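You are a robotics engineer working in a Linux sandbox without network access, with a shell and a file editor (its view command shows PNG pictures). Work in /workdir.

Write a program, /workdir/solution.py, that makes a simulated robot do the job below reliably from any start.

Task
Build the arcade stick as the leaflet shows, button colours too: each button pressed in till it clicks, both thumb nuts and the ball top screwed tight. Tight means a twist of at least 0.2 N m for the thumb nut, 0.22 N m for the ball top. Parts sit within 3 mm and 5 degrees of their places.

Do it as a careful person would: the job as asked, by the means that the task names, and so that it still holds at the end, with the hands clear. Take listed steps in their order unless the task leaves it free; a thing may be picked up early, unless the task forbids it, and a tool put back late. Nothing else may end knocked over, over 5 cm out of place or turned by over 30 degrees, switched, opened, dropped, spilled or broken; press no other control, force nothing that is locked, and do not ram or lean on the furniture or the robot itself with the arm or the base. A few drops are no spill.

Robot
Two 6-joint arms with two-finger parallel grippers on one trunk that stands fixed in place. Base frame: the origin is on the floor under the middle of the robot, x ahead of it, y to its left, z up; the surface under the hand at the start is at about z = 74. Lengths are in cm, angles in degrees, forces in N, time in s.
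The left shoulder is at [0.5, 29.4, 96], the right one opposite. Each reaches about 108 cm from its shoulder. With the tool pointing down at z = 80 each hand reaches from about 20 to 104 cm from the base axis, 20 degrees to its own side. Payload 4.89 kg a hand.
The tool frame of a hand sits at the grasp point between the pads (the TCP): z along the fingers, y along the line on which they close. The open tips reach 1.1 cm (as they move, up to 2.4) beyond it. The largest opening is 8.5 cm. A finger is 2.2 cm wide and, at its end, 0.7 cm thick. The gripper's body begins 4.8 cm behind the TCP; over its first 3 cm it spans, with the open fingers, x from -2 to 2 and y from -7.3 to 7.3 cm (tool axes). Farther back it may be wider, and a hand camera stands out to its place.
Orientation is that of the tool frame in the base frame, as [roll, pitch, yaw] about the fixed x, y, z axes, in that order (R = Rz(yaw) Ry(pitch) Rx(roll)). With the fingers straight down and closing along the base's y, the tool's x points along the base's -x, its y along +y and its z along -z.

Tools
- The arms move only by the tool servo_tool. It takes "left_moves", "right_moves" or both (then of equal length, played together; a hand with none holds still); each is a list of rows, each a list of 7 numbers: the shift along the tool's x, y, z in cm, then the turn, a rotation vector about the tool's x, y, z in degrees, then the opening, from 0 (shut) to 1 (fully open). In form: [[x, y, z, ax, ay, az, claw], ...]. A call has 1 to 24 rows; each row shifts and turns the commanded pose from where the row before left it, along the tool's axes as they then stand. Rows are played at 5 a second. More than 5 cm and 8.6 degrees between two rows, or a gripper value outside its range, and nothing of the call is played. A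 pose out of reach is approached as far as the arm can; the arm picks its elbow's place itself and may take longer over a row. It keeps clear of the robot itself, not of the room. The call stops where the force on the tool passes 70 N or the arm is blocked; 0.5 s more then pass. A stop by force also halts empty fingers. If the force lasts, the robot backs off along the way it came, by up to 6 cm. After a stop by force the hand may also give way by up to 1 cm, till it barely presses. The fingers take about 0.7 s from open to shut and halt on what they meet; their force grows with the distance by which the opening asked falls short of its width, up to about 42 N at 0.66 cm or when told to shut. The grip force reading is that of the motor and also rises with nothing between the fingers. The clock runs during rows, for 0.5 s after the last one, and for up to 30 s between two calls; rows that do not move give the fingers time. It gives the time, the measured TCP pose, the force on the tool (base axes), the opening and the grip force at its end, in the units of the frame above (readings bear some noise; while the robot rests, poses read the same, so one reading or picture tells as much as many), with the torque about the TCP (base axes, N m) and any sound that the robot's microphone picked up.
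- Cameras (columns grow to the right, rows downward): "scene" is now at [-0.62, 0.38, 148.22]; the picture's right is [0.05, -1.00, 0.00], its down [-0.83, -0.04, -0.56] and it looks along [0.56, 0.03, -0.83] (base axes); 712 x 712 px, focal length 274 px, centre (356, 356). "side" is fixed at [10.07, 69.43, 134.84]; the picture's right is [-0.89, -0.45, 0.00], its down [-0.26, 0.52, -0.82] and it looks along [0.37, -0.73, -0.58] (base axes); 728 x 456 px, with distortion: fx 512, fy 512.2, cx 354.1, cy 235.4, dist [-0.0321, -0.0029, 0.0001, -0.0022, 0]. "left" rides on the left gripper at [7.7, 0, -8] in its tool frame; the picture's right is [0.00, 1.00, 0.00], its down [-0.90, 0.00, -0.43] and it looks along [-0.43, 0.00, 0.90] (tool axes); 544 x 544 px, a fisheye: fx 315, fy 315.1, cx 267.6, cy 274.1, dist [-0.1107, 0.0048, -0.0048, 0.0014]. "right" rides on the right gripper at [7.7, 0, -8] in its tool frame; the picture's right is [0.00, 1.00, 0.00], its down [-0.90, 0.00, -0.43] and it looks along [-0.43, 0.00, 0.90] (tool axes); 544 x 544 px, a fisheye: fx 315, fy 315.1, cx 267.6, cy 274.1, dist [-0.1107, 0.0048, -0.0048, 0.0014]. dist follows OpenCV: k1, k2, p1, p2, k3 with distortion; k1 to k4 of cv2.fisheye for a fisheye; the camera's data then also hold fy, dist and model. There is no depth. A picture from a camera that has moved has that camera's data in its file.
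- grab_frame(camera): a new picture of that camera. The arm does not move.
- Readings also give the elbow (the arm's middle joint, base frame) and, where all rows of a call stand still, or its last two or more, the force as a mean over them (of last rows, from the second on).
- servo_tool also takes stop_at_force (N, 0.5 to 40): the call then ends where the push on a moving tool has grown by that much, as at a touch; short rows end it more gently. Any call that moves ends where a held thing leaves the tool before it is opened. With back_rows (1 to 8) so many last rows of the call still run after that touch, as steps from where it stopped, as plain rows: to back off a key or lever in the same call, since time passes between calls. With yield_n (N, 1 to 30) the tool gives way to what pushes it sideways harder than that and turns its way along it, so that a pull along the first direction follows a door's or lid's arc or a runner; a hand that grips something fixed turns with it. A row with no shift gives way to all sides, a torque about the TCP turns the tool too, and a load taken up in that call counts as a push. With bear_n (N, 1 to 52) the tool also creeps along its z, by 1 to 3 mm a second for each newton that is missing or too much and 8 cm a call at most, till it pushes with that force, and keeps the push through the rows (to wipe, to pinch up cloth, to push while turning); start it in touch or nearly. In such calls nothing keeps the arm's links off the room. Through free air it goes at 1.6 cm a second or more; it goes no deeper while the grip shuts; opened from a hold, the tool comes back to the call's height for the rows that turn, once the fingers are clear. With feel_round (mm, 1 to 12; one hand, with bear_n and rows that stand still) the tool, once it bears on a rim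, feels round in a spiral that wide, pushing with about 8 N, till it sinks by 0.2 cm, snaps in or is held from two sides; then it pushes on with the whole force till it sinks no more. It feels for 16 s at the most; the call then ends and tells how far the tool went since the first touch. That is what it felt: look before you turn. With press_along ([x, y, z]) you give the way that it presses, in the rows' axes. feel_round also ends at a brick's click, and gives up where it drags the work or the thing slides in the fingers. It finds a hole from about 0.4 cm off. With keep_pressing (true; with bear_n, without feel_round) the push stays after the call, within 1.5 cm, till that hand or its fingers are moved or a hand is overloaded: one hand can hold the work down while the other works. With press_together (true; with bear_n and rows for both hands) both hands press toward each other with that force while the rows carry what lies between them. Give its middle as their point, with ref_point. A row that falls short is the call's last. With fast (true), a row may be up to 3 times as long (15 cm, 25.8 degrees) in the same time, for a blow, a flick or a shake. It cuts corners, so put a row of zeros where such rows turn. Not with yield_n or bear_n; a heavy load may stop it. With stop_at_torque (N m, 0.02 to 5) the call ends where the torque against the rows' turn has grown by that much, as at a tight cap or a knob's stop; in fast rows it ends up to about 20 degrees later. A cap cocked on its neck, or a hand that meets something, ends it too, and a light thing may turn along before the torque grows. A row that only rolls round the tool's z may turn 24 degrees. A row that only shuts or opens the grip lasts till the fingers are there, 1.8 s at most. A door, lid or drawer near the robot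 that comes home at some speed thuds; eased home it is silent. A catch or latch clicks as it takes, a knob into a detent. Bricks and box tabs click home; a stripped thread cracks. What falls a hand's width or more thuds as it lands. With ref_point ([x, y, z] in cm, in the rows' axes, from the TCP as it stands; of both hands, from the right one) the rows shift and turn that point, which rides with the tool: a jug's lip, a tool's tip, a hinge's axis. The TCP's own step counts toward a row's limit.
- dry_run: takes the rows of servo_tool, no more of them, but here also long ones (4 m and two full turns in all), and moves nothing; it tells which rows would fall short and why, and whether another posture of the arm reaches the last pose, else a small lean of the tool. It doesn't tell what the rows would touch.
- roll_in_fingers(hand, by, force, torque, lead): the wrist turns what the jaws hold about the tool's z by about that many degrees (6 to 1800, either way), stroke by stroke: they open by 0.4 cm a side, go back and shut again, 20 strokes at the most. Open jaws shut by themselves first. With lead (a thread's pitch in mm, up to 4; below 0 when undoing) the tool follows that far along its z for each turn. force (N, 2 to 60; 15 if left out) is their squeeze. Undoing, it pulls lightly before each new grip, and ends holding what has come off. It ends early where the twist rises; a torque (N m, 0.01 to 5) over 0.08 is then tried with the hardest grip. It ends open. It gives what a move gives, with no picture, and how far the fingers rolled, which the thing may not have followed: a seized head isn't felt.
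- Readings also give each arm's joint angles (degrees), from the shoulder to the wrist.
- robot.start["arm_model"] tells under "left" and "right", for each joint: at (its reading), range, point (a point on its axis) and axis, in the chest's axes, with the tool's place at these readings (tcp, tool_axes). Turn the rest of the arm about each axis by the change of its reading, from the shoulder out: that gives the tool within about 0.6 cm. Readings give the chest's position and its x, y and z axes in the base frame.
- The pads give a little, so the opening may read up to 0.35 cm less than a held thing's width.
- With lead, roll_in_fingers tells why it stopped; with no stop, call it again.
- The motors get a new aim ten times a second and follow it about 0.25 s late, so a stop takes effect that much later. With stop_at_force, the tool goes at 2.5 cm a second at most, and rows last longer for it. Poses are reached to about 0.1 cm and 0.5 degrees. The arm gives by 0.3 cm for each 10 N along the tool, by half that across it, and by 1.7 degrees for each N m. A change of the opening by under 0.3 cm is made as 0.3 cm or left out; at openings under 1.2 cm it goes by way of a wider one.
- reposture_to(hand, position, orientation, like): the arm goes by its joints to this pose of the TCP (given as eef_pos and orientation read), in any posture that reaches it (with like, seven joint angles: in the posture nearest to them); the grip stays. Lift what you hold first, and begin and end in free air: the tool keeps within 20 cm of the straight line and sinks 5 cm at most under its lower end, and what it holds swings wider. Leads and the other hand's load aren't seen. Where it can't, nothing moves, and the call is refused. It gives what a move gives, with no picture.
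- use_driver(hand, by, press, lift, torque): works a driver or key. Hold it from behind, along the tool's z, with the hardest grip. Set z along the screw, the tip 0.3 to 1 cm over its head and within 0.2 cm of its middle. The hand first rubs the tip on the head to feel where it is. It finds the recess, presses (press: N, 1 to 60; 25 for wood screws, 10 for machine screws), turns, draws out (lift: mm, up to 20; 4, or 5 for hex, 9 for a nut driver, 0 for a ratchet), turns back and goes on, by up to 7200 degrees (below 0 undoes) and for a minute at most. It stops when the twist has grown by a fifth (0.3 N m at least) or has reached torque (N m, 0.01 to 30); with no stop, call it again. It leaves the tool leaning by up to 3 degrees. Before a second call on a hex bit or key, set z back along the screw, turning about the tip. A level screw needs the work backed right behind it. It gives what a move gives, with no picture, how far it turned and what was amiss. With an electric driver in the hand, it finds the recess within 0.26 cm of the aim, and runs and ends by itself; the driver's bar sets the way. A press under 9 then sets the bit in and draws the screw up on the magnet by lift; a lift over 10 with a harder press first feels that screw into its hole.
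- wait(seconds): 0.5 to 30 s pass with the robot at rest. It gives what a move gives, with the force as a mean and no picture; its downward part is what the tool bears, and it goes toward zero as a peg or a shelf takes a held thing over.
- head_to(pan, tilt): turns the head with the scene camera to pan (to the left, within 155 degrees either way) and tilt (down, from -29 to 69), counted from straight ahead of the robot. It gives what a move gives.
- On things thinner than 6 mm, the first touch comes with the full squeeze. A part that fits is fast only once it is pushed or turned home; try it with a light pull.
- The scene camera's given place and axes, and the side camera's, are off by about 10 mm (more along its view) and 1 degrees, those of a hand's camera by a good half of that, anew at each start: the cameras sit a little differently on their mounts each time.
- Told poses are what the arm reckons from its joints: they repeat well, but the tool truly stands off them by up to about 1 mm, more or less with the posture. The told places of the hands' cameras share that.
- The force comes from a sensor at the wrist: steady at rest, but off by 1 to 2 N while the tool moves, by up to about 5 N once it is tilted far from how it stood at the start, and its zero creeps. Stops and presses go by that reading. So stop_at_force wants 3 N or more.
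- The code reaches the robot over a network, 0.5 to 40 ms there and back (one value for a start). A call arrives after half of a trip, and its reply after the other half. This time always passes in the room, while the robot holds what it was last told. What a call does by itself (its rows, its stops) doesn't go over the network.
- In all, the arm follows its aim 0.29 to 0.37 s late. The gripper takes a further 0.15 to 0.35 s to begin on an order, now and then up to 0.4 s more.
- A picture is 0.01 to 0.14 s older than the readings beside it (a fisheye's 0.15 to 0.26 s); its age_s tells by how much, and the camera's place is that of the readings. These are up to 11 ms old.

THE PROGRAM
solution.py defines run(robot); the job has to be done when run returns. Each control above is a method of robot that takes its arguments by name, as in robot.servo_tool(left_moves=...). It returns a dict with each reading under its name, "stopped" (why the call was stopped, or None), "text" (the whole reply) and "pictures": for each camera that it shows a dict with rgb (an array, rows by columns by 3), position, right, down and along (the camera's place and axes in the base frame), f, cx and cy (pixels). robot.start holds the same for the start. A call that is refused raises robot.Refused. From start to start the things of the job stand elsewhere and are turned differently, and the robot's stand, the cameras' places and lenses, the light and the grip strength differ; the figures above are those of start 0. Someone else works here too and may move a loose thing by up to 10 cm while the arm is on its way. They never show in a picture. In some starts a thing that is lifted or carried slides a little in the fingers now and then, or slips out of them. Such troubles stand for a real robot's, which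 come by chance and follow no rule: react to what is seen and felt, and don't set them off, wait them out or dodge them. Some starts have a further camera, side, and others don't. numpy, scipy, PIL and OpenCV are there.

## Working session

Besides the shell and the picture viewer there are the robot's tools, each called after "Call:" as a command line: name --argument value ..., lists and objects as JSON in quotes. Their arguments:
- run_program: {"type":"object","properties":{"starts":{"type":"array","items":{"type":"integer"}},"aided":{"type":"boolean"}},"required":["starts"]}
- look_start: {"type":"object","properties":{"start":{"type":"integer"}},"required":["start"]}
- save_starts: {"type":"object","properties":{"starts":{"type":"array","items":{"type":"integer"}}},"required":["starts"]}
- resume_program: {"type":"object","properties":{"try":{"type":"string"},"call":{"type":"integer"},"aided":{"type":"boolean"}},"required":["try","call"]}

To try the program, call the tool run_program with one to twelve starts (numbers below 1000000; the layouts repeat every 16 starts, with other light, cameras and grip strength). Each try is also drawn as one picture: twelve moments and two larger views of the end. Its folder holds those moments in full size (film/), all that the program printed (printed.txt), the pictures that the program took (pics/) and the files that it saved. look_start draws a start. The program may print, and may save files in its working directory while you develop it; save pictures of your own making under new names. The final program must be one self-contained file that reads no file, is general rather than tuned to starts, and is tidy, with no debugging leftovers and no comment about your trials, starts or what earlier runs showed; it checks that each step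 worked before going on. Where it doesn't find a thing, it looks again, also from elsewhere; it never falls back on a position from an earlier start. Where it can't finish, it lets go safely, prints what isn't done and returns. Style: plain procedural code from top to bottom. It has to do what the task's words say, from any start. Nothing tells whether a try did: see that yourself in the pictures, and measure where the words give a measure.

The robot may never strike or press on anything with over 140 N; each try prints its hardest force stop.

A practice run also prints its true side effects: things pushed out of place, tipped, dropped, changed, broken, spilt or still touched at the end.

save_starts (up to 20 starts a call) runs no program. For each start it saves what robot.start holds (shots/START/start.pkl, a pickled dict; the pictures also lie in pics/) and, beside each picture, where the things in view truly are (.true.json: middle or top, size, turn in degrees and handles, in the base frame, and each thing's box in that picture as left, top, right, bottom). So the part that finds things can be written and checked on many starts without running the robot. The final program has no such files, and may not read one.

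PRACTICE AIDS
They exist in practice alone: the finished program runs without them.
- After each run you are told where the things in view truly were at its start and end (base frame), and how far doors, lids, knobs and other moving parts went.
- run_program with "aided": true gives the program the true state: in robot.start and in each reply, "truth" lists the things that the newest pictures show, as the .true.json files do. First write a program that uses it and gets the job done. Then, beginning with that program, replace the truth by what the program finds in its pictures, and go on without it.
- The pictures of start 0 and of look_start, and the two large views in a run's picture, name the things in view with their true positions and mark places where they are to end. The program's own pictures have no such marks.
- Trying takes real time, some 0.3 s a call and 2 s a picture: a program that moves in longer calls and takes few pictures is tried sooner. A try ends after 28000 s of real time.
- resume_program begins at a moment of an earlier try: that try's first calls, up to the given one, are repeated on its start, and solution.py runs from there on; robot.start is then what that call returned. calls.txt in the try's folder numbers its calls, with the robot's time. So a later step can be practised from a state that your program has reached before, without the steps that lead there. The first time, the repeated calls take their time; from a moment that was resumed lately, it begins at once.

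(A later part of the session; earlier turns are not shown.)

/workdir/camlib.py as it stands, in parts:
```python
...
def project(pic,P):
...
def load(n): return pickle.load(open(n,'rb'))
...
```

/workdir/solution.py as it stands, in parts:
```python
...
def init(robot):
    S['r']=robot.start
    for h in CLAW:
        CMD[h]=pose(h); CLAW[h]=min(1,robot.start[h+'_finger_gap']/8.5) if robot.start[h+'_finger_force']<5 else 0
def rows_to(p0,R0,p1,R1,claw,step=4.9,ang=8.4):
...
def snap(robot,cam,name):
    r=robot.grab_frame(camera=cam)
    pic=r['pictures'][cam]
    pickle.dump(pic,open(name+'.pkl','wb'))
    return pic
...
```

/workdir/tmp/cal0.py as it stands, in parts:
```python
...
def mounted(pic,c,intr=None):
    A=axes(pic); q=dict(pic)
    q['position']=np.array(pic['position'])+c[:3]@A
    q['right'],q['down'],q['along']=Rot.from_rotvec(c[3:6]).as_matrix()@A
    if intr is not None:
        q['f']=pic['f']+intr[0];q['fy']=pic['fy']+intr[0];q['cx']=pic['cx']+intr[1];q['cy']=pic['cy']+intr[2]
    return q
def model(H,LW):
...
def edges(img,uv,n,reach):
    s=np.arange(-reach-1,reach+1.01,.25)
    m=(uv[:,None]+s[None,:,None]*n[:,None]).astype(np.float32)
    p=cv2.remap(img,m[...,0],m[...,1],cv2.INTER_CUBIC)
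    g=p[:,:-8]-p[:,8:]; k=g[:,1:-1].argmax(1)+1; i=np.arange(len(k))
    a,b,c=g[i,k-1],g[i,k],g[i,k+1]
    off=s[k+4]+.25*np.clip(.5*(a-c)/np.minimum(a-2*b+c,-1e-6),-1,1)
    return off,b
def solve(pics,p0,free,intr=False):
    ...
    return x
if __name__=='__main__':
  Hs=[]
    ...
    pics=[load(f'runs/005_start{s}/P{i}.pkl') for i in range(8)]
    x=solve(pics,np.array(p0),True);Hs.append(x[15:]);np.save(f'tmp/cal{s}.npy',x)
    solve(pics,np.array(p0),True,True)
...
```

View /workdir/tmp/a.png

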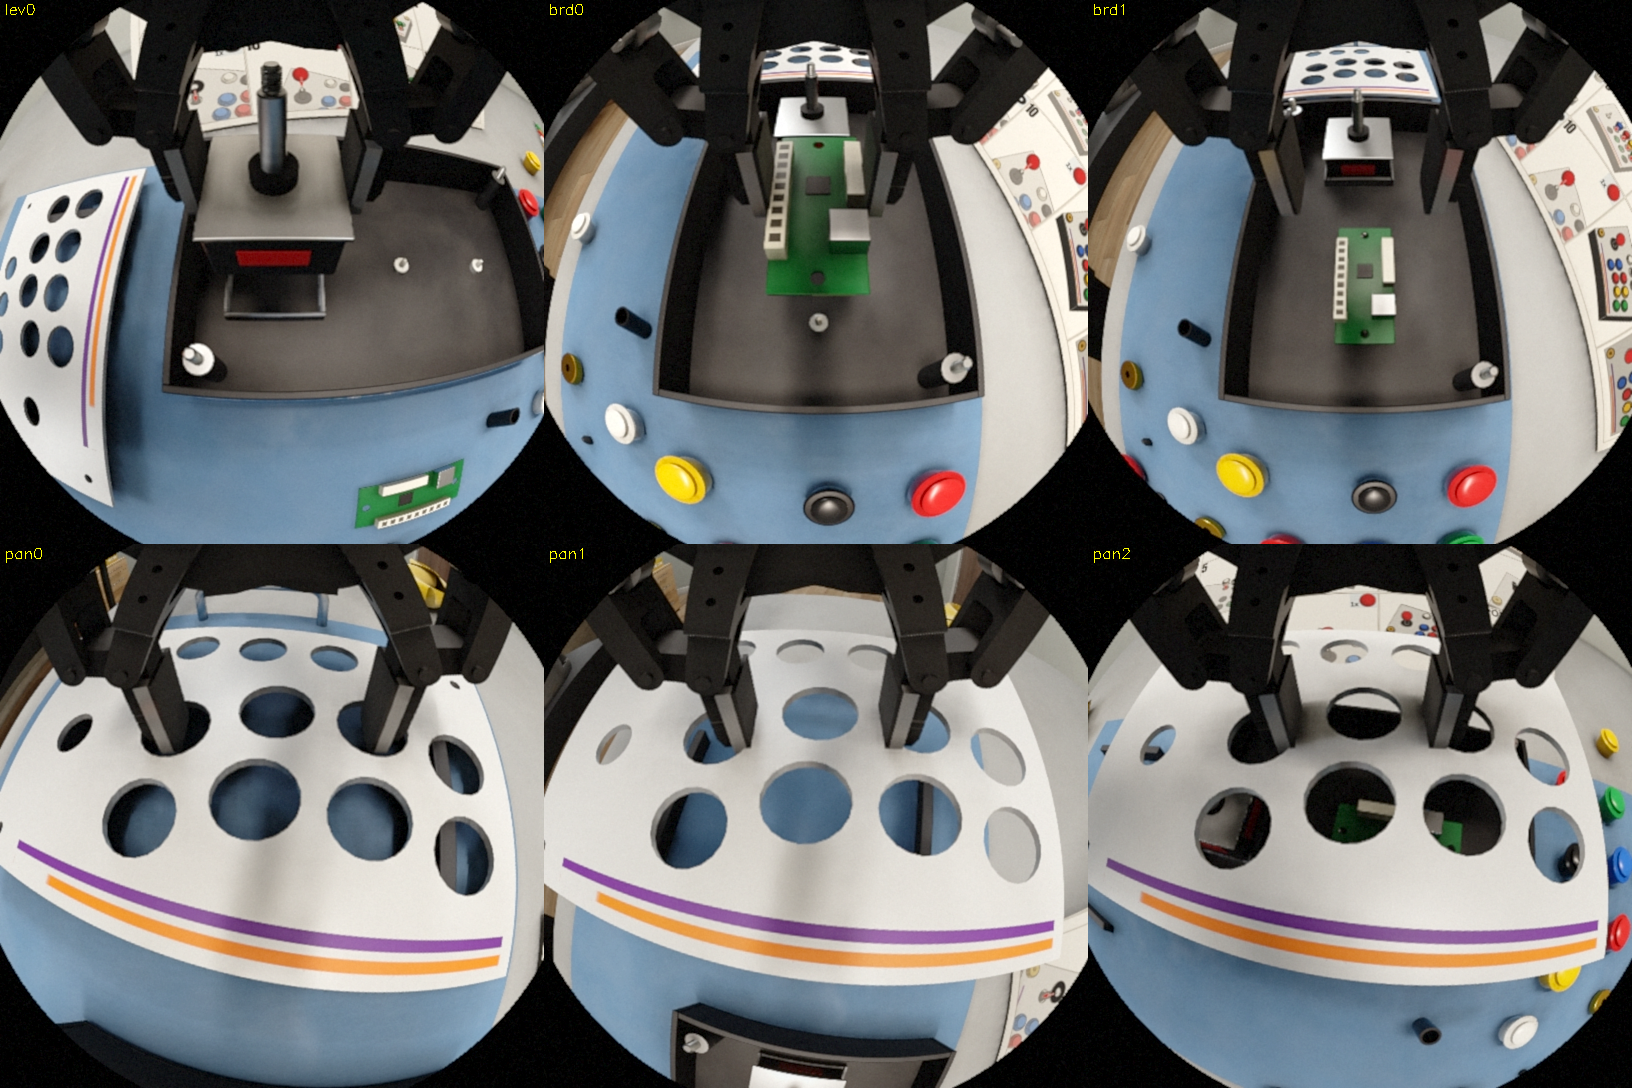

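```bash
cd /workdir; export OMP_NUM_THREADS=1 OPENBLAS_NUM_THREADS=1; cat > tmp/g3.py <<'E'
import sys; sys.path.insert(0,'.');sys.path.insert(0,'tmp')
from cal0 import *
def circ(x,y,z,r,n=24,s=1):
    a=np.arange(n)*2*np.pi/n; d=np.c_[np.cos(a),np.sin(a),0*a]; return np.array([x,y,z])+r*d,s*d
def rect(x,y,z,a,b,n=20):
    t=np.linspace(-.9,.9,n);P=[];N=[]
    for s in(1,-1):
        P+= [np.c_[x+t*a,y+s*b+0*t,z+0*t],np.c_[x+s*a+0*t,y+t*b,z+0*t]];N+=[np.tile([0,s,0],(n,1)),np.tile([s,0,0],(n,1))]
    return np.vstack(P),np.vstack(N)
def fit(cams,model,x,pol,sil,thr,gam=1.,reaches=(4,3,2,2)):
    x=np.array(x,float)
    imgs=[255*((p['rgb'].astype(np.float32)/255)**gam).mean(2) for p in cams]
    for reach in reaches:
        P,N=model(x);obs=[]
        for c,img in zip(cams,imgs):
            uv=project(c,P);T=project(c,P+.01*np.cross(N,[0,0,1]))-uv;n=np.c_[T[:,1],-T[:,0]];n/=np.linalg.norm(n,axis=1)[:,None]+1e-12
            n*=np.sign(((project(c,P+.01*N)-uv)*n).sum(1))[:,None]*pol
            off,st=edges(img,uv,n,reach)
            v=c['position']-P;v/=np.linalg.norm(v,axis=1)[:,None]
            ok=(st>thr)&((v*N).sum(1)<sil)&(np.hypot(uv[:,0]-268,uv[:,1]-274)<255)
            obs.append((ok,(uv+n*off[:,None])[ok],n[ok]))
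        def res(z):
            P,N=model(z);return np.concatenate([((project(c,P[ok])-q)*n).sum(1) for c,(ok,q,n) in zip(cams,obs)])
        r=least_squares(res,x,loss='cauchy',f_scale=.4);x=r.x
    return x,np.median(abs(r.fun)),len(r.fun)
if __name__=='__main__':
 for s,c in((0,(56,5)),(3,(46,5)),(5,(66,10))):
  x=np.load(f'tmp/cal{s}.npy');C=[mounted(load(f'runs/005_start{s}/C{i}.pkl'),x) for i in range(9)]
  for gam in(1,2.2):
    def rim(z):
        P,N=rect(0,0,0,z[3],z[4],40);R=Rot.from_rotvec([0,0,z[5]]).as_matrix();return P@R.T+z[:3],N@R.T
    z,e,n=fit(C,rim,[*c,79.2,8,12.5,0],-1,0,15,gam);print(s,gam,'rim',z.round(3),round(e,2),n)
    R=Rot.from_rotvec([0,0,z[5]]).as_matrix();o=np.r_[z[:2],0]
    W=lambda PN:(PN[0]@R.T+o,PN[1]@R.T)
    for nm,m,x0,sil in[('frame',lambda q:W(rect(*q)),[-.5,7.5,76,2.85,2.85],0),('pin1',lambda q:W(circ(*q)),[0,-.8,75.8,.55],.2),('pin2',lambda q:W(circ(*q)),[0,-7.6,75.8,.55],.2),('stud1',lambda q:W(circ(*q)),[-6.3,10.8,79.3,.75],1),('stud2',lambda q:W(circ(*q)),[6.3,-10.8,79.3,.75],1)]:
        q,e,n=fit(C,m,x0,1,sil,10,gam);print('    ',nm,q.round(3),round(e,2),n)
E
python3 tmp/g3.py
```

```text
0 1 rim [5.6124e+01 4.9880e+00 7.9275e+01 8.0600e+00 1.2575e+01 5.0000e-03] 0.36 912
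     frame [-0.524  7.515 76.303  2.818  2.828] 0.3 433
     pin1 [-1.7000e-02 -5.9200e-01  7.5935e+01  5.1400e-01] 0.38 157
     pin2 [ 7.0000e-03 -7.4190e+00  7.5931e+01  5.1100e-01] 0.33 138
     stud1 [-6.341 10.8   79.391  0.718] 0.31 138
     stud2 [  6.32  -10.821  79.382   0.724] 0.22 148
0 2.2 rim [5.6131e+01 4.9890e+00 7.9301e+01 8.0660e+00 1.2574e+01 5.0000e-03] 0.31 710
     frame [-0.527  7.516 76.29   2.806  2.82 ] 0.3 390
     pin1 [-2.6000e-02 -5.9900e-01  7.5928e+01  4.8700e-01] 0.38 157
     pin2 [-9.0000e-03 -7.4270e+00  7.5896e+01  4.8200e-01] 0.34 135
     stud1 [-6.343 10.799 79.404  0.693] 0.31 129
     stud2 [  6.311 -10.828  79.379   0.687] 0.25 145
3 1 rim [ 4.5906e+01  4.9110e+00  7.9195e+01  8.0470e+00  1.2556e+01 -2.0000e-03] 0.26 913
     frame [-0.5    7.512 76.205  2.809  2.82 ] 0.21 435
     pin1 [-1.8000e-02 -6.0000e-01  7.5822e+01  5.1800e-01] 0.22 156
     pin2 [-1.3000e-02 -7.4160e+00  7.5818e+01  5.1500e-01] 0.22 138
     stud1 [-6.331 10.833 79.276  0.718] 0.23 139
     stud2 [  6.296 -10.808  79.32    0.726] 0.16 153
3 2.2 rim [ 4.5903e+01  4.9140e+00  7.9252e+01  8.0210e+00  1.2537e+01 -2.0000e-03] 0.24 771
     frame [-0.491  7.511 76.178  2.798  2.813] 0.2 401
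     pin1 [-1.500e-02 -6.030e-01  7.582e+01  4.970e-01] 0.25 156
     pin2 [-9.0000e-03 -7.4180e+00  7.5822e+01  4.9000e-01] 0.21 138
     stud1 [-6.326 10.826 79.285  0.689] 0.25 134
     stud2 [  6.3   -10.816  79.318   0.687] 0.17 148
5 1 rim [6.5922e+01 1.0088e+01 7.9260e+01 8.0340e+00 1.2557e+01 1.0000e-03] 0.2 889
     frame [-0.511  7.524 76.253  2.802  2.806] 0.18 441
     pin1 [-1.0000e-02 -6.0100e-01  7.5837e+01  5.1300e-01] 0.2 158
     pin2 [-4.0000e-03 -7.4260e+00  7.5848e+01  5.1300e-01] 0.18 134
     stud1 [-6.321 10.823 79.345  0.716] 0.36 142
     stud2 [  6.325 -10.823  79.344   0.714] 0.15 148
5 2.2 rim [6.5924e+01 1.0091e+01 7.9293e+01 8.0240e+00 1.2550e+01 1.0000e-03] 0.19 750
     frame [-0.514  7.524 76.251  2.79   2.795] 0.19 422
     pin1 [-1.0000e-02 -6.0600e-01  7.5833e+01  4.9400e-01] 0.2 158
     pin2 [-2.0000e-03 -7.4280e+00  7.5851e+01  4.9000e-01] 0.22 135
     stud1 [-6.317 10.826 79.341  0.693] 0.37 135
     stud2 [  6.326 -10.826  79.342   0.683] 0.19 144
```

```bash
cd /workdir; df -h . | tail -1; mkdir -p src; cat > src/10_base.py <<'E'
"""Builds the arcade stick of the leaflet. Lengths are in cm, angles in degrees, forces in N."""
from types import SimpleNamespace

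import cv2
import numpy as np
from scipy.optimize import least_squares
from scipy.spatial.transform import Rotation

# ---------------------------------------------------------------- the robot

UP = np.array([0.0, 0.0, 1.0])
DOWN = np.diag([-1.0, 1.0, -1.0])             # tool frame with the fingers straight down
CAMERA_PLACE = np.array([7.7, 0.0, -8.0])     # hand camera, in the tool frame
CAMERA_LOOK = np.array([-0.432, 0.0, 0.902])
FULL_GAP = 8.5
TABLE_HEIGHT = 74.0

# ---------------------------------------------------------------- the kit
# Panel and case share one frame: x to the right, y to the back, z = 0 on the upper face or rim.

TRAY_THICKNESS = 0.6
PANEL_THICKNESS = 0.4
PANEL_ON_RAILS = 2.2                          # its upper face over the tray, as delivered
CASE_HEIGHT = 4.7
CASE_HALF = (12.5, 8.0)
LEVER_PLACE = (-7.5, -0.5)
BOARD_PLACE = (4.0, 0.0)
STUDS = [(-10.8, -6.3), (10.8, 6.3)]
BUTTONS = [("white", (-3.0, 5.7)), ("black", (0.5, 5.7)), ("white", (4.0, 5.7)),
           ("blue", (-1.8, 0.0)), ("red", (2.0, 1.4)), ("yellow", (5.8, 1.4)), ("green", (9.6, 0.6)),
           ("blue", (-1.8, -3.9)), ("red", (2.0, -2.5)), ("yellow", (5.8, -2.5)), ("green", (9.6, -3.3))]
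HOLE_RADIUS = {"white": 1.2, "black": 1.2, "blue": 1.5, "red": 1.5, "yellow": 1.5, "green": 1.5}


# ---------------------------------------------------------------- geometry

def rotation(vector):
    return Rotation.from_rotvec(vector, degrees=True).as_matrix()


def rotation_vector(matrix):
    return Rotation.from_matrix(matrix).as_rotvec(degrees=True)


def spin(yaw):
    return rotation([0, 0, yaw])


def unit(v):
    return v / (np.linalg.norm(v, axis=-1, keepdims=True) + 1e-12)


def wrap(angle, period=360):
    return (angle + period / 2) % period - period / 2


def heading(v):
    return np.degrees(np.arctan2(v[1], v[0]))


def angle_between(a, b):
    return np.degrees(np.arccos(np.clip(unit(a) @ unit(b), -1, 1)))


def swing(a, b):
    """The shortest rotation that takes direction a to direction b, as a rotation vector."""
    axis = np.cross(a, b)
    if np.linalg.norm(axis) < 1e-9:
        axis = np.cross(a, [0.6, 0.8, 0.0])
    return unit(axis) * angle_between(a, b)


def pose(pos, rot):
    return SimpleNamespace(pos=np.array(pos, float), rot=np.array(rot, float))


def point_of(frame, x, y, z=0.0):
    return frame.pos + frame.rot @ [x, y, z]


def compose(a, b):
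    return pose(a.pos + a.rot @ b.pos, a.rot @ b.rot)


def inverse(a):
    return pose(-a.rot.T @ a.pos, a.rot.T)


def tool_rotation(yaw, pitch=0.0):
    """Fingers down at this yaw; a positive pitch swings the hand's camera side upward."""
    return spin(yaw) @ rotation([0, pitch, 0]) @ DOWN


def tip_reach(gap):
    """How far the finger tips stand beyond the TCP."""
    return float(np.interp(gap, [1.7, 3.45, 5.13, 6.84, 8.5], [2.42, 2.33, 2.08, 1.7, 1.1]))


E
cat > src/20_motion.py <<'E'
# ---------------------------------------------------------------- moving an arm

def new_arm(robot, side):
    joint = robot.start["arm_model"][side]["point"][0]
    arm = SimpleNamespace(robot=robot, side=side, base=np.array(joint[:2]), reply=robot.start,
                          claw=1.0, mount=np.zeros(6), tray=TABLE_HEIGHT + TRAY_THICKNESS)
    arm.aim = tool_pose(arm)
    return arm


def reading(arm, name):
    return arm.reply[f"{arm.side}_{name}"]


def tool_pose(arm):
    rot = Rotation.from_euler("xyz", reading(arm, "orientation"), degrees=True).as_matrix()
    return pose(reading(arm, "eef_pos"), rot)


def natural_yaw(arm, pos):
    """The yaw at which the last joint is in the middle of its range."""
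    away = pos[:2] - arm.base
    offset = np.degrees(np.arcsin(min(1.0, 13.3 / np.linalg.norm(away))))
    return heading(away) + (offset if arm.side == "left" else -offset)


def yaw_and_lean(arm, tool):
    lean = swing(-UP, tool.rot[:, 2])
    yaw = heading(-(rotation(-lean) @ tool.rot)[:, 0])
    middle = natural_yaw(arm, tool.pos)
    return middle + wrap(yaw - middle), lean


def path(arm, start, end, step=4.8):
    """Poses along a straight way, a row apart; the wrist turns the way that keeps it in range."""
    (yaw0, lean0), (yaw1, lean1) = yaw_and_lean(arm, start), yaw_and_lean(arm, end)
    turn = np.hypot(yaw1 - yaw0, np.linalg.norm(lean1 - lean0))
    count = max(1, int(np.ceil(max(np.linalg.norm(end.pos - start.pos) / step, turn / 8.2))))
    return [pose(start.pos + s * (end.pos - start.pos),
                 rotation(lean0 + s * (lean1 - lean0)) @ tool_rotation(yaw0 + s * (yaw1 - yaw0)))
            for s in np.arange(1, count + 1) / count]


def rows_for(start, poses, claw):
    rows = []
    for target in poses:
        step = compose(inverse(start), target)
        rows.append([*step.pos.tolist(), *rotation_vector(step.rot).tolist(), float(claw)])
        start = target
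    return rows


def play(arm, poses, **options):
    """Leads the tool through the poses. Returns False if it was stopped on the way."""
    for first in range(0, len(poses), 24):
        part = poses[first:first + 24]
        rows = rows_for(arm.aim, part, arm.claw)
        arm.reply = arm.robot.servo_tool(**{f"{arm.side}_moves": rows}, **options)
        if arm.reply["stopped"]:
            now = tool_pose(arm)
            nearest = min([arm.aim] + part, key=lambda p: np.linalg.norm(rotation_vector(p.rot.T @ now.rot)))
            arm.aim = pose(now.pos, nearest.rot)
            return False
        arm.aim = part[-1]
    return True


def move(arm, *targets, gap=None):
    """Moves through free air and comes to rest; the last bit is slow, which makes it exact."""
    if gap is not None:
        arm.claw = gap / FULL_GAP
    poses = []
    for target in targets:
        poses += path(arm, poses[-1] if poses else arm.aim, target)
    end = poses.pop()
    back = (poses[-1] if poses else arm.aim).pos - end.pos
    if np.linalg.norm(back) > 0.6:
        poses.append(pose(end.pos + 0.3 * unit(back), end.rot))
    arrived = play(arm, poses + [end, end])
    now = tool_pose(arm)
    drift = rotation_vector(now.rot @ arm.aim.rot.T)
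    arm.aim = pose(now.pos, rotation(drift * (0.4 if np.linalg.norm(drift) < 1 else 1)) @ arm.aim.rot)
    return arrived and np.linalg.norm(now.pos - end.pos) < 0.5 and np.linalg.norm(drift) < 2


def at_height(tool, z):
    return pose([tool.pos[0], tool.pos[1], z], tool.rot)


def feel_towards(arm, target, force=4, step=0.25):
    """A slow move that ends at a touch. Returns True if it got there untouched."""
    return play(arm, path(arm, arm.aim, target, step), stop_at_force=force)


def press(arm, force, rows=3, **options):
    """Pushes along the fingers with this force and returns the height of the TCP."""
    play(arm, [arm.aim] * rows, bear_n=force, **options)
    arm.aim = pose(tool_pose(arm).pos, arm.aim.rot)
    return arm.aim.pos[2]


def set_gap(arm, gap):
    arm.claw = gap / FULL_GAP
    play(arm, [arm.aim])
    return reading(arm, "finger_gap")


E
cat > src/30_camera.py <<'E'
# ---------------------------------------------------------------- pictures

def mounted(view, mount):
    """The view with the camera's told place corrected for how it sits on its mount."""
    corrected = SimpleNamespace(**vars(view))
    corrected.pos = view.told.pos + view.told.rot @ mount[:3]
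    corrected.rot = view.told.rot @ rotation(mount[3:])
    return corrected


def look(arm):
    picture = arm.robot.grab_frame(camera=arm.side)["pictures"][arm.side]
    told = pose(picture["position"], np.transpose([picture["right"], picture["down"], picture["along"]]))
    view = SimpleNamespace(rgb=np.asarray(picture["rgb"], np.uint8), told=told, dist=picture["dist"],
                           focal=np.array([picture["f"], picture["fy"]]),
                           centre=np.array([picture["cx"], picture["cy"]]),
                           tool=tool_pose(arm), gap=reading(arm, "finger_gap"))
    return mounted(view, arm.mount)


def viewpoint(target, distance, yaw, pitch=0.0):
    """The tool pose that puts the target in the middle of the hand's picture."""
    rot = tool_rotation(yaw, pitch)
    return pose(target - rot @ (CAMERA_LOOK * distance + CAMERA_PLACE), rot)


def lens(view, theta):
    k, t = view.dist, theta * theta
    return 1 + t * (k[0] + t * (k[1] + t * (k[2] + t * k[3])))


def project(view, points):
    q = (points - view.pos) @ view.rot
    radius = np.hypot(q[..., 0], q[..., 1]) + 1e-9
    theta = np.minimum(np.arctan2(radius, q[..., 2]), 1.3)
    return view.centre + view.focal * q[..., :2] * (theta * lens(view, theta) / radius)[..., None]


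def rays(view, pixels):
    q = (np.asarray(pixels, float) - view.centre) / view.focal
    theta = bent = np.linalg.norm(q, axis=-1)
    for _ in range(10):
        theta = bent / lens(view, theta)
    return np.concatenate([unit(q) * np.sin(theta)[..., None], np.cos(theta)[..., None]], -1) @ view.rot.T


def on_level(view, pixels, z):
    direction = rays(view, pixels)
    return view.pos + direction * ((z - view.pos[2]) / np.minimum(direction[..., 2], -0.05))[..., None]


def in_picture(view, pixels):
    size = np.array(view.rgb.shape[1::-1])
    inside = np.all((pixels > 4) & (pixels < size - 5), axis=-1)
    return inside & (np.linalg.norm((pixels - view.centre) / view.focal, axis=-1) < 0.87)


def sample(image, pixels):
    pixels = pixels.astype(np.float32)
    return cv2.remap(image, pixels[..., 0], pixels[..., 1], cv2.INTER_LINEAR)


def level_grid(centre, half, cell):
    """Points on a level plane; rows run along the base's y, columns along its x."""
    xs, ys = (np.arange(-int(h / cell), int(h / cell) + 1) * cell for h in half)
    return np.stack([*np.meshgrid(xs + centre[0], ys + centre[1]), np.full((len(ys), len(xs)), centre[2])], -1)


# ---------------------------------------------------------------- finding things by their edges
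# An outline is a list of edge points; each row holds the point, the direction in which one
# leaves the face there, the edge's tangent, and whether the face is brighter (1) or darker (-1)
# than what lies beyond, or either (0).

def outline_rows(points, outward, polarity):
    return np.column_stack([points, outward, np.cross(UP, outward), np.full(len(points), polarity)])


def circle(x, y, z, radius, polarity, hole=False):
    a = np.linspace(0, 2 * np.pi, int(14 + 18 * radius), endpoint=False)
    radial = np.column_stack([np.cos(a), np.sin(a), 0 * a])
    return outline_rows([x, y, z] + radius * radial, -radial if hole else radial, polarity)


def rectangle(x, y, z, half_x, half_y, polarity, spacing=0.3):
    sides = []
    for outward, distance, length in [((1, 0), half_x, half_y), ((-1, 0), half_x, half_y),
                                      ((0, 1), half_y, half_x), ((0, -1), half_y, half_x)]:
        outward = np.array([*outward, 0.0])
        along = np.linspace(0.15 - length, length - 0.15, int(2 * length / spacing) + 1)[:, None]
        points = [x, y, z] + distance * outward + along * np.cross(UP, outward)
        sides.append(outline_rows(points, np.tile(outward, (len(points), 1)), polarity))
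    return np.vstack(sides)


def edge_offsets(view, pixels, normals, polarity, reach):
    """For each pixel, how far along its normal the best step in colour lies, and how high it is."""
    steps = np.arange(-reach - 1.5, reach + 1.6, 0.5)
    profile = sample(view.rgb.astype(np.float32), pixels[:, None] + steps[:, None] * normals[:, None])

    def rise(values):
        change = values[:, :-4] - values[:, 4:]
        return np.where(polarity[:, None] == 0, np.sqrt((change ** 2).mean(2)), polarity[:, None] * change.mean(2))

    height = rise(profile)
    score = height if reach > 2 else rise((profile / 255) ** 2.2)     # blur is even only in linear light
    best = score[:, 1:-1].argmax(1) + 1
    rows = np.arange(len(best))
    before, peak, after = score[rows, best - 1], score[rows, best], score[rows, best + 1]
    fine = np.clip(0.5 * (before - after) / np.minimum(before - 2 * peak + after, -1e-9), -1, 1)
    return steps[best + 2] + 0.5 * fine, np.where(peak >= np.maximum(before, after), height[rows, best], 0)


def nudged(frame, change):
    return pose(frame.pos + change[:3], rotation(change[3:]) @ frame.rot)


def fit_edges(views, edges_of, start, spread, reaches, contrast=12):
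    """Refines a pose till its edges lie on those of the pictures. spread tells how far each of
    x, y, z and the three turns may be off. The result's support is the share of edges found."""
    change, stiffness = np.zeros(6), 1 / np.maximum(np.array(spread, float), 1e-3) ** 2
    for reach in reaches:
        frame, matches = nudged(start, change), []
        for view in views:
            edges = edges_of(view, frame)
            points = edges[:, :3] @ frame.rot.T + frame.pos
            pixels = project(view, points)
            tangents = unit(project(view, points + 0.01 * edges[:, 6:9] @ frame.rot.T) - pixels)
            normals = tangents[:, ::-1] * [1, -1]
            outward = project(view, points + 0.01 * edges[:, 3:6] @ frame.rot.T) - pixels
            normals *= np.sign((outward * normals).sum(1))[:, None]
            seen = in_picture(view, pixels) & ~behind_hand(view, points)
            if seen.any():
                offset, height = edge_offsets(view, pixels[seen], normals[seen], edges[seen, 9], reach)
                goal = (pixels[seen] * normals[seen]).sum(1) + offset
                matches.append((view, edges[seen, :3], normals[seen], goal, height > contrast))
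        if not matches:
            return SimpleNamespace(pos=start.pos, rot=start.rot, support=0.0, count=0)

        def misses(trial):
            f = nudged(start, trial)
            return np.concatenate([(project(v, p @ f.rot.T + f.pos) * n).sum(1) - g for v, p, n, g, _ in matches])

        found = np.concatenate([m[4] for m in matches])
        miss = misses(change)
        slopes = np.column_stack([(misses(change + 0.01 * e) - miss) / 0.01 for e in np.eye(6)])
        step, scale = np.zeros(6), max(0.4, reach / 4)
        for _ in range(6):
            weighted = slopes.T * (found / (1 + ((miss + slopes @ step) / scale) ** 2) / (3 * scale) ** 2)
            step = -np.linalg.solve(weighted @ slopes + np.diag(stiffness), weighted @ miss + stiffness * change)
        change = change + step
    frame = nudged(start, change)
    good = found & (np.abs(misses(change)) < 1.0)
    return SimpleNamespace(pos=frame.pos, rot=frame.rot, support=good.mean(), count=int(good.sum()))


def fit_outline(views, outline, start, spread, reaches=(6, 4, 3, 2, 2), far_edges_only=True):
    """Edges whose wall faces the camera are double lines, so they are left out by default."""
    def edges_of(view, frame):
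        to_camera = unit((view.pos - frame.pos) @ frame.rot - outline[:, :3])
        return outline[(to_camera * outline[:, 3:6]).sum(1) < (0.05 if far_edges_only else 2)]

    return fit_edges(views, edges_of, start, spread, reaches)


def match_outline(view, outline, centre, half, yaws, cell=0.15, keep=3):
    """Searches a level area for a flat outline. Returns the best poses, the best first."""
    margin = int(np.linalg.norm(outline[:, :2], axis=1).max() / cell) + 1
    grid = level_grid(centre, np.add(half, margin * cell), cell)
    pixels = project(view, grid)
    image = cv2.GaussianBlur(sample(view.rgb, pixels).astype(np.float32), (0, 0), 0.8)
    gx, gy = (cv2.Sobel(image, cv2.CV_32F, *order, scale=1 / 8) for order in ((1, 0), (0, 1)))
    weight = in_picture(view, pixels) / ((gx ** 2 + gy ** 2).sum(2) + 40)
    fields = [cv2.GaussianBlur((f.sum(2) * weight).astype(np.float32), (0, 0), 0.8)
              for f in (gx ** 2 - gy ** 2, 2 * gx * gy)]
    found = []
    for yaw in yaws:
        points, normals = outline[:, :3] @ spin(yaw).T, outline[:, 3:6] @ spin(yaw).T
        cells = tuple((np.round(points[:, 1::-1] / cell).astype(int) + margin).T)
        score = 0
        for field, values in zip(fields, (normals[:, 0] ** 2 - normals[:, 1] ** 2, 2 * normals[:, 0] * normals[:, 1])):
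            kernel = np.zeros((2 * margin + 1, 2 * margin + 1), np.float32)
            np.add.at(kernel, cells, values / len(outline))
            score = score + cv2.matchTemplate(field, kernel, cv2.TM_CCORR)
        _, best, _, (column, row) = cv2.minMaxLoc(score)
        found.append((best, yaw, grid[row + margin, column + margin]))
    poses = []
    for _, yaw, pos in sorted(found, key=lambda f: -f[0]):
        if all(np.linalg.norm(pos - p.pos) > 1.5 or abs(wrap(yaw - heading(p.rot[:, 0]))) > 20 for p in poses):
            poses.append(pose(pos, spin(yaw)))
    return poses[:keep]


def hand_boxes(gap):
    """The hand as boxes in the tool frame, each given by two opposite corners."""
    tip, half = tip_reach(gap), gap / 2
    boxes = []
    for s in (1, -1):
        boxes += [((-1.12, s * half, tip - 2.0), (1.12, s * (half + 0.75), tip)),
                  ((-1.12, s * half, tip - 3.8), (1.12, s * (half + 1.4), tip - 2.0)),
                  ((-1.9, s * max(half - 0.1, 0), tip - 5.6), (1.9, s * (half + 3.2), tip - 3.8)),
                  ((-2.0, s * min(half, 1.0 + half / 2), -6.0), (2.0, s * 7.3, tip - 5.6))]
    return np.array(boxes + [((-2.0, -7.3, -7.8), (2.0, 7.3, -4.8))])


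def behind_hand(view, points):
    """Which of the points the hand hides from its own camera."""
    eye = (view.pos - view.tool.pos) @ view.tool.rot
    sight = (points - view.pos) @ view.tool.rot
    ends = (hand_boxes(view.gap)[:, :, None] - eye) / np.where(np.abs(sight) < 1e-6, 1e-6, sight)
    enter, leave = ends.min(1).max(2), ends.max(1).min(2)
    return ((enter < leave + 0.012) & (enter > 0) & (enter < 1)).any(0)


# ---------------------------------------------------------------- the flat parts

def panel_outline(holes=None):
    holes = [(*place, HOLE_RADIUS[colour]) for colour, place in BUTTONS] if holes is None else holes
    holes = holes + [(*LEVER_PLACE, 1.2)] + [(*stud, 0.35) for stud in STUDS]
    return np.vstack([rectangle(0, 0, 0, *CASE_HALF, 1, 0.5)] + [circle(x, y, 0, r, 1, True) for x, y, r in holes])


def calibrate(arm, panel):
    """Learns how the camera sits on the hand, from views of the panel. Returns the panel's pose."""
    outline, yaw = panel_outline(), natural_yaw(arm, panel.pos) / 2
    stations = [pose(panel.pos + 9.5 * UP, tool_rotation(yaw + turn)) for turn in (-70, 0, 70)]
    stations += [viewpoint(panel.pos, 20, yaw + 50, 27), viewpoint(panel.pos, 21, yaw, -15)]
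    views, fits = [], []
    for station in stations:
        move(arm, station, gap=FULL_GAP)
        view = look(arm)
        rough = match_outline(view, outline, panel.pos, (1.8, 1.8), heading(panel.rot[:, 0]) + np.arange(-3, 4))[0]
        fit = fit_outline([view], outline, rough, [1, 1, 1, 3, 3, 3], (8, 6, 4, 3, 2, 2))
        if fit.support > 0.6 and fit.count > 150:
            views.append(view)
            fits.append(fit)
    if len(views) < 4:
        return None
    points = outline[::4, :3]
    seen = [project(view, points @ fit.rot.T + fit.pos) for view, fit in zip(views, fits)]

    def misses(x):
        placed = points @ (rotation(x[9:]) @ panel.rot).T + panel.pos + x[6:9]
        return np.concatenate([(project(mounted(view, x[:6]), placed) - pixels)[in_picture(view, pixels)].ravel()
                               for view, pixels in zip(views, seen)] + [x[:6]])

    result = least_squares(misses, np.r_[arm.mount, np.zeros(6)], loss="soft_l1")
    if np.median(np.abs(result.fun)) > 1.0:
        return None
    arm.mount = result.x[:6]
    return nudged(panel, result.x[6:])


E
cat > src/dev_hooks.py <<'E'


# ================================================================ development hooks
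import json as _json, sys as _sys, time as _time, pickle as _pickle
cv2.setNumThreads(1)
_STD=('eef_pos','orientation','contact_force','torque','finger_gap','finger_force','joint angles','elbow','chest','head pan','joints allow','mean force')
_LOG=[]; _N={'call':0,'pic':0,'t':0,'truth':{}, 't0':_time.time()}
def dlog(*a):
    if not _LOG: _LOG.append(open('log.txt','a'))
    print(*a,file=_LOG[0],flush=True)
def fp(p):
    if p is None: return 'None'
    s='%s rv%s'%(np.round(p.pos,2).tolist(),np.round(rotation_vector(p.rot),1).tolist())
    if hasattr(p,'support'): s+=' sup %.2f n%d'%(p.support,p.count)
    return s
def _stack():
    f=_sys._getframe(2);n=[]
    while f and f.f_code.co_name!='run':
        if f.f_code.co_name not in('play','<listcomp>','<genexpr>','wrapped','inner'): n.append(f.f_code.co_name)
        f=f.f_back
    return '<'.join(n[:3])
class _Proxy:
    def __init__(s,robot): s._r=robot; s.start=robot.start; s.Refused=robot.Refused; _truth(robot.start)
    def __getattr__(s,name):
        fn=getattr(s._r,name)
        def wrapped(**k):
            _N['call']+=1
            try: r=fn(**k)
            except Exception as e:
                dlog('#%d'%_N['call'],name,'RAISED',repr(e)[:300]); raise
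            _N['last']=r
            if name=='dry_run': dlog('#%d'%_N['call'],'dry',r['text'][:200].replace('\n',' | ')); return r
            if name!='grab_frame':
                h=k.get('hand') or ('left' if 'left_moves' in k else 'right')
                extra=[l for l in r['text'].split('\n') if l.strip() and not l.startswith('t:') and not any(x in l.split(':')[0] for x in _STD)]
                ex=' | '.join(extra).replace('the force on the tool changed by as much as was asked; the commanded pose now lies on the row\'s line, as far along as the tool got','TOUCH')
                o={a:b for a,b in k.items() if not a.endswith('_moves') and a!='hand'}
                _N['t']=r['t']
                dlog('#%d %.0f/%.0f %s %s'%(_N['call'],r['t'],_time.time()-_N['t0'],h[0].upper(),_stack()),o or '',r[h+'_eef_pos'],r[h+'_orientation'],'F',r[h+'_contact_force'],'Tz',r[h+'_torque'][2],'g',r[h+'_finger_gap'],r[h+'_finger_force'],ex)
            _truth(r)
            return r
        return wrapped
def _truth(r):
    new=[]
    for t in r.get('truth') or []:
        key=(t['name'],tuple(t['centre']),t['yaw'],t['tilt'])
        if key not in _N['truth']: _N['truth'][key]=1; new.append('%s %s y%.0f t%.0f'%(t['name'].replace(' arcade button',''),t['centre'],t['yaw'],t['tilt']))
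    if new: dlog('      TRUTH','; '.join(new))
_look=look
def look(arm):
    v=_look(arm); _N['pic']+=1; v.id=_N['pic']
    d=dict(vars(v)); d['rgb']=None; d['mount']=arm.mount; d['side']=arm.side; d['tray']=arm.tray; d['truth']=_N['last'].get('truth'); d['where']=_stack()
    d={k:(vars(x) if isinstance(x,SimpleNamespace) else x) for k,x in d.items()}
    _pickle.dump(d,open('views.pk','ab'))
    dlog('#%d'%_N['call'],'    pic',v.id,d['where'])
    return v
_run=run
def run(robot):
    _run(_Proxy(robot))
    print('cpu %.0f s, real %.0f s'%(_time.process_time(),_time.time()-_N['t0']))
E
cat > devlib.py <<'E'
import pickle,json,glob,os,numpy as np,cv2
from types import SimpleNamespace
def views(d):
    metas=[(f,json.load(open(f))) for f in sorted(glob.glob(d+'/pics/*.json')) if 'true' not in f and not os.path.basename(f).startswith('000') and ('left' in f or 'right' in f)]
    out={};f=open(d+'/views.pk','rb');k=0
    while True:
        try: v=pickle.load(f)
        except EOFError: break
        for n in('told','tool'): v[n]=SimpleNamespace(**v[n])
        for j in range(k,len(metas)):
            if np.allclose(metas[j][1]['position'],v['told'].pos,atol=2e-3):
                v['file']=metas[j][0][:-4]+'png';k=j+1;break
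        else: continue
        out[v['id']]=SimpleNamespace(**v)
    return out
def ld(v):
    if v.rgb is None: v.rgb=np.ascontiguousarray(cv2.imread(v.file)[...,::-1])
    return v
def save(n,im): cv2.imwrite(n,np.ascontiguousarray(im[...,::-1]) if im.ndim==3 else im)
def tile(ims,cols):
    ims=list(ims)
    while len(ims)%cols: ims.append(0*ims[0])
    return np.vstack([np.hstack(ims[i:i+cols]) for i in range(0,len(ims),cols)])
def label(im,t):
    im=np.ascontiguousarray(im);cv2.putText(im,str(t),(3,13),0,.45,(0,0,0),3);cv2.putText(im,str(t),(3,13),0,.45,(255,255,0));return im
def bright(im,g=.75): return (255*(im/255.)**g).astype(np.uint8)
if __name__=='__main__':
    import sys
    V=views(sys.argv[1]);cols=int(sys.argv[2]);sc=float(sys.argv[3]);b=list(map(int,sys.argv[4].split(',')))
    save('tmp/a.png',tile([label(cv2.resize(bright(ld(V[int(i)]).rgb[::-1,::-1][b[1]:b[3],b[0]:b[2]]),None,fx=sc,fy=sc,interpolation=cv2.INTER_CUBIC),i) for i in sys.argv[5:]],cols))
E
cat > exp1.py <<'E'
def P(p,yaw,pitch=0): return pose(p,tool_rotation(yaw,pitch))
def rise(arm,z,gap=None): move(arm,at_height(arm.aim,z),gap=gap)
def tr(arm,name,near=None):
    r=arm.robot.grab_frame(camera='scene'); l=[t for t in r['truth'] if name in t['name']]
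    return l
def grab(arm,name,near,ztip,width,yaw=90,extra=1.4,yawf=None):
    for k in range(3):
        move(arm,P([near[0],near[1],86],yaw),gap=width+extra)
        move(arm,P([near[0],near[1],max(82.5,ztip+6.5)],yaw))
        look(arm)
        l=[t for t in _N['last']['truth'] if name in t['name'] and t['centre'][2]<79]
        if not l: l=[t for t in tr(arm,name) if t['centre'][2]<79]
        t=min(l,key=lambda t:np.hypot(*(np.array(t['centre'][:2])-near[:2]))) if l else {'centre':near}
        if np.hypot(*(np.array(t['centre'][:2])-near[:2]))>.5: near=np.array(t['centre']); rise(arm,86); continue
        feel_towards(arm,P([near[0],near[1],ztip+tip_reach(width)],yaw),6,.5)
        if abs(set_gap(arm,0)-width)<.5: return True
        rise(arm,86,width+extra)
def seat(arm,target,z_end,force,feel=3):
    move(arm,target); look(arm)
    feel_towards(arm,at_height(target,z_end-.15),4)
    if tool_pose(arm).pos[2]>z_end+.25: press(arm,force,feel_round=feel)
    else: press(arm,force)
def run(robot):
    L,R=new_arm(robot,'left'),new_arm(robot,'right')
    T={t['name']:t for t in robot.start['truth']}
    o=np.array(T['dust washer']['centre'])-[44.2,-26.5,75.7]
    panel=calibrate(L,pose(np.array(T['top panel']['centre'])+[0,0,.2],np.eye(3))); dlog('calib',L.mount.round(2),fp(panel))
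    case=pose(o+[56,5,79.3],spin(-90))
    t=T['lever unit'];grab(L,'lever',np.array(t['centre']),76.7,5.3,wrap(t['yaw'],90)); rise(L,85)
    p=point_of(case,*LEVER_PLACE);move(L,P([p[0],p[1],85],0));seat(L,P([p[0],p[1],81.2],0),79.4,15)
    set_gap(L,6.5);rise(L,88)
    t=T['encoder board'];grab(L,'board',np.array(t['centre']),74.8,3.6,90);rise(L,84)
    p=point_of(case,*BOARD_PLACE);move(L,P([p[0],p[1],84],90));seat(L,P([p[0],p[1],79.8],90),78.35,15)
    set_gap(L,4.8);rise(L,88);look(L)
    a=10.4;p=point_of(panel,2,.7);move(L,P([p[0],p[1],86],90+a),gap=7);move(L,P([p[0],p[1],79.5],90+a))
    feel_towards(L,P([p[0],p[1],77.95],90+a));set_gap(L,0);rise(L,86.5)
    held=compose(inverse(P([p[0],p[1],77.95],90+a)),panel)
    def measure(held,reaches):
        v=look(L);g=compose(tool_pose(L),held)
        r=match_outline(v,panel_outline(),g.pos,(1,1),heading(g.rot[:,0])+np.arange(-8,9))[0]
        f=fit_outline([v],panel_outline(),r,[1,1,1,3,3,3],reaches);dlog('panel',fp(f));return compose(inverse(tool_pose(L)),f)
    held=measure(held,(8,6,4,3,2,2))
    goal=lambda dz:compose(pose(case.pos+[0,0,.4+dz],case.rot),inverse(held))
    move(L,goal(5.5));held=measure(held,(8,6,4,3,2,2));move(L,goal(2.2));held=measure(held,(8,6,4,3,2,2))
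    seat(L,goal(2),goal(0).pos[2],10);measure(held,(8,6,4,3,2,2))
    set_gap(L,7);rise(L,89);look(L);move(L,P([45,42,95],0))
    move(R,P([50,0,95],0))
    top=calibrate(R,pose(case.pos+[0,0,.4],case.rot)); dlog('calib',R.mount.round(2),fp(top))
    def local(ref):
        v=look(R);f=fit_outline([v],panel_outline(),ref,[.3,.3,.1,.3,.3,.5],(4,3,2,2));dlog('local',fp(f));return f
    for t,uv in zip([t for t in robot.start['truth'] if t['name']=='thumb nut'][:2],STUDS):
        rise(R,89);grab(R,'nut',np.array(t['centre']),75.1,2.5);rise(R,87)
        p=point_of(top,*uv);move(R,P([p[0],p[1],87],30));move(R,P([p[0],p[1],84.5],30))
        p=point_of(local(top),*uv);move(R,P([p[0],p[1],84.1],30));feel_towards(R,P([p[0],p[1],82.4],30));press(R,6)
        for k in range(5):
            R.reply=robot.roll_in_fingers(hand='right',by=1800,force=15,torque=.27,lead=1.0);R.aim=tool_pose(R);R.claw=reading(R,'finger_gap')/8.5
            if 'stopped:' in R.reply['text']: break
        rise(R,87);look(R);move(R,P([p[0],p[1],89],0))
    used=[]
    for colour,uv in BUTTONS[3:9]:
        t=[t for t in robot.start['truth'] if t['name'].startswith(colour) and t['centre'] not in used][0];used.append(t['centre'])
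        c=np.array(t['centre']);grab(R,colour,c,c[2]+.1,3.4,60);rise(R,86.5)
        p=point_of(top,*uv);move(R,P([p[0],p[1],86.5],0));move(R,P([p[0],p[1],84.8],0))
        p=point_of(local(top),*uv);move(R,P([p[0],p[1],84.2],0));feel_towards(R,P([p[0],p[1],83.0],0))
        if tool_pose(R).pos[2]>83.2: press(R,8,feel_round=3)
        set_gap(R,4.2);rise(R,85.5);look(R);set_gap(R,0);feel_towards(R,P([p[0],p[1],82.4],0));press(R,12);press(R,25);press(R,40);rise(R,87);look(R)
    c=np.array(T['shaft sleeve']['centre']);grab(R,'sleeve',c,76.5,1.2,90);rise(R,89.5)
    p=point_of(top,*LEVER_PLACE);move(R,P([p[0],p[1],89.5],30));move(R,P([p[0],p[1],88.3],30));p=point_of(local(top),*LEVER_PLACE)
    seat(R,P([p[0],p[1],88],30),83.3,8);set_gap(R,2.5);rise(R,89);look(R)
    c=np.array(T['dust washer']['centre']);grab(R,'washer',c,75.25,3.7,60);rise(R,88)
    move(R,P([p[0],p[1],88],30));seat(R,P([p[0],p[1],86.3],30),82.2,6);set_gap(R,4.6);rise(R,89);look(R)
    c=np.array(T['ball top']['centre']);grab(R,'ball',c,75.5,3.5,0);rise(R,89)
    move(R,P([p[0],p[1],89],30));move(R,P([p[0],p[1],87.2],30));look(R);feel_towards(R,P([p[0],p[1],85],30));press(R,6)
    for k in range(5):
        R.reply=robot.roll_in_fingers(hand='right',by=1800,force=15,torque=.3,lead=1.0);R.aim=tool_pose(R);R.claw=reading(R,'finger_gap')/8.5
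        if 'stopped:' in R.reply['text']: break
    rise(R,92);look(R)
E
cat src/10_base.py src/20_motion.py src/30_camera.py exp1.py src/dev_hooks.py > solution.py
cat > tmp/t1.py <<'E'
import sys,time; sys.path.insert(0,'.')
exec(open('src/10_base.py').read()+open('src/20_motion.py').read()+open('src/30_camera.py').read())
import pickle
def mk(p):
    told=pose(p['position'],np.transpose([p['right'],p['down'],p['along']]))
    # tool from camera
    Rc=np.array([[0,1,0],[-.902,0,-.432],[-.432,0,.902]]).T; Rt=told.rot@Rc.T
    return mounted(SimpleNamespace(rgb=p['rgb'],told=told,dist=p['dist'],focal=np.array([p['f'],p['fy']]),centre=np.array([p['cx'],p['cy']]),tool=pose(told.pos-Rt@CAMERA_PLACE,Rt),gap=8.5),np.zeros(6))
for i in range(8):
    v=mk(pickle.load(open(f'runs/005_start5/P{i}.pkl','rb')));t=time.time()
    r=match_outline(v,panel_outline(),np.array([61.5,35.5,76.8]),(1.8,1.8),np.arange(-3,4))[0]
    f=fit_outline([v],panel_outline(),r,[1,1,1,3,3,3],(8,6,4,3,2,2));print(r.pos,f.pos.round(2),rotation_vector(f.rot).round(2),round(f.support,2),f.count,round(time.time()-t,2))
E
python3 tmp/t1.py
```

```text
/dev/vda        252G  1.7G   80G   3% /
[61.65 35.65 76.8 ] [61.39 35.64 77.42] [0.68 0.27 0.22] 1.0 420 0.14
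[61.5 35.8 76.8] [61.44 35.72 77.4 ] [0.04 0.86 0.08] 1.0 373 0.11
[61.5  35.95 76.8 ] [61.43 35.59 77.43] [-0.47  0.68  0.27] 1.0 394 0.11
[61.65 35.8  76.8 ] [61.69 35.56 77.36] [0.49 0.57 0.04] 1.0 371 0.11
[61.65 35.5  76.8 ] [61.71 35.6  77.4 ] [ 0.74 -0.21 -0.09] 1.0 370 0.09
[61.5  35.35 76.8 ] [61.42 35.58 77.43] [ 0.3  -0.61  0.26] 1.0 378 0.09
[61.65 35.5  76.8 ] [61.3  35.71 77.4 ] [ 0.6  -0.18  0.4 ] 1.0 411 0.1
[61.8  35.65 76.8 ] [61.68 35.58 77.38] [ 0.78  0.19 -0.07] 1.0 330 0.09
```

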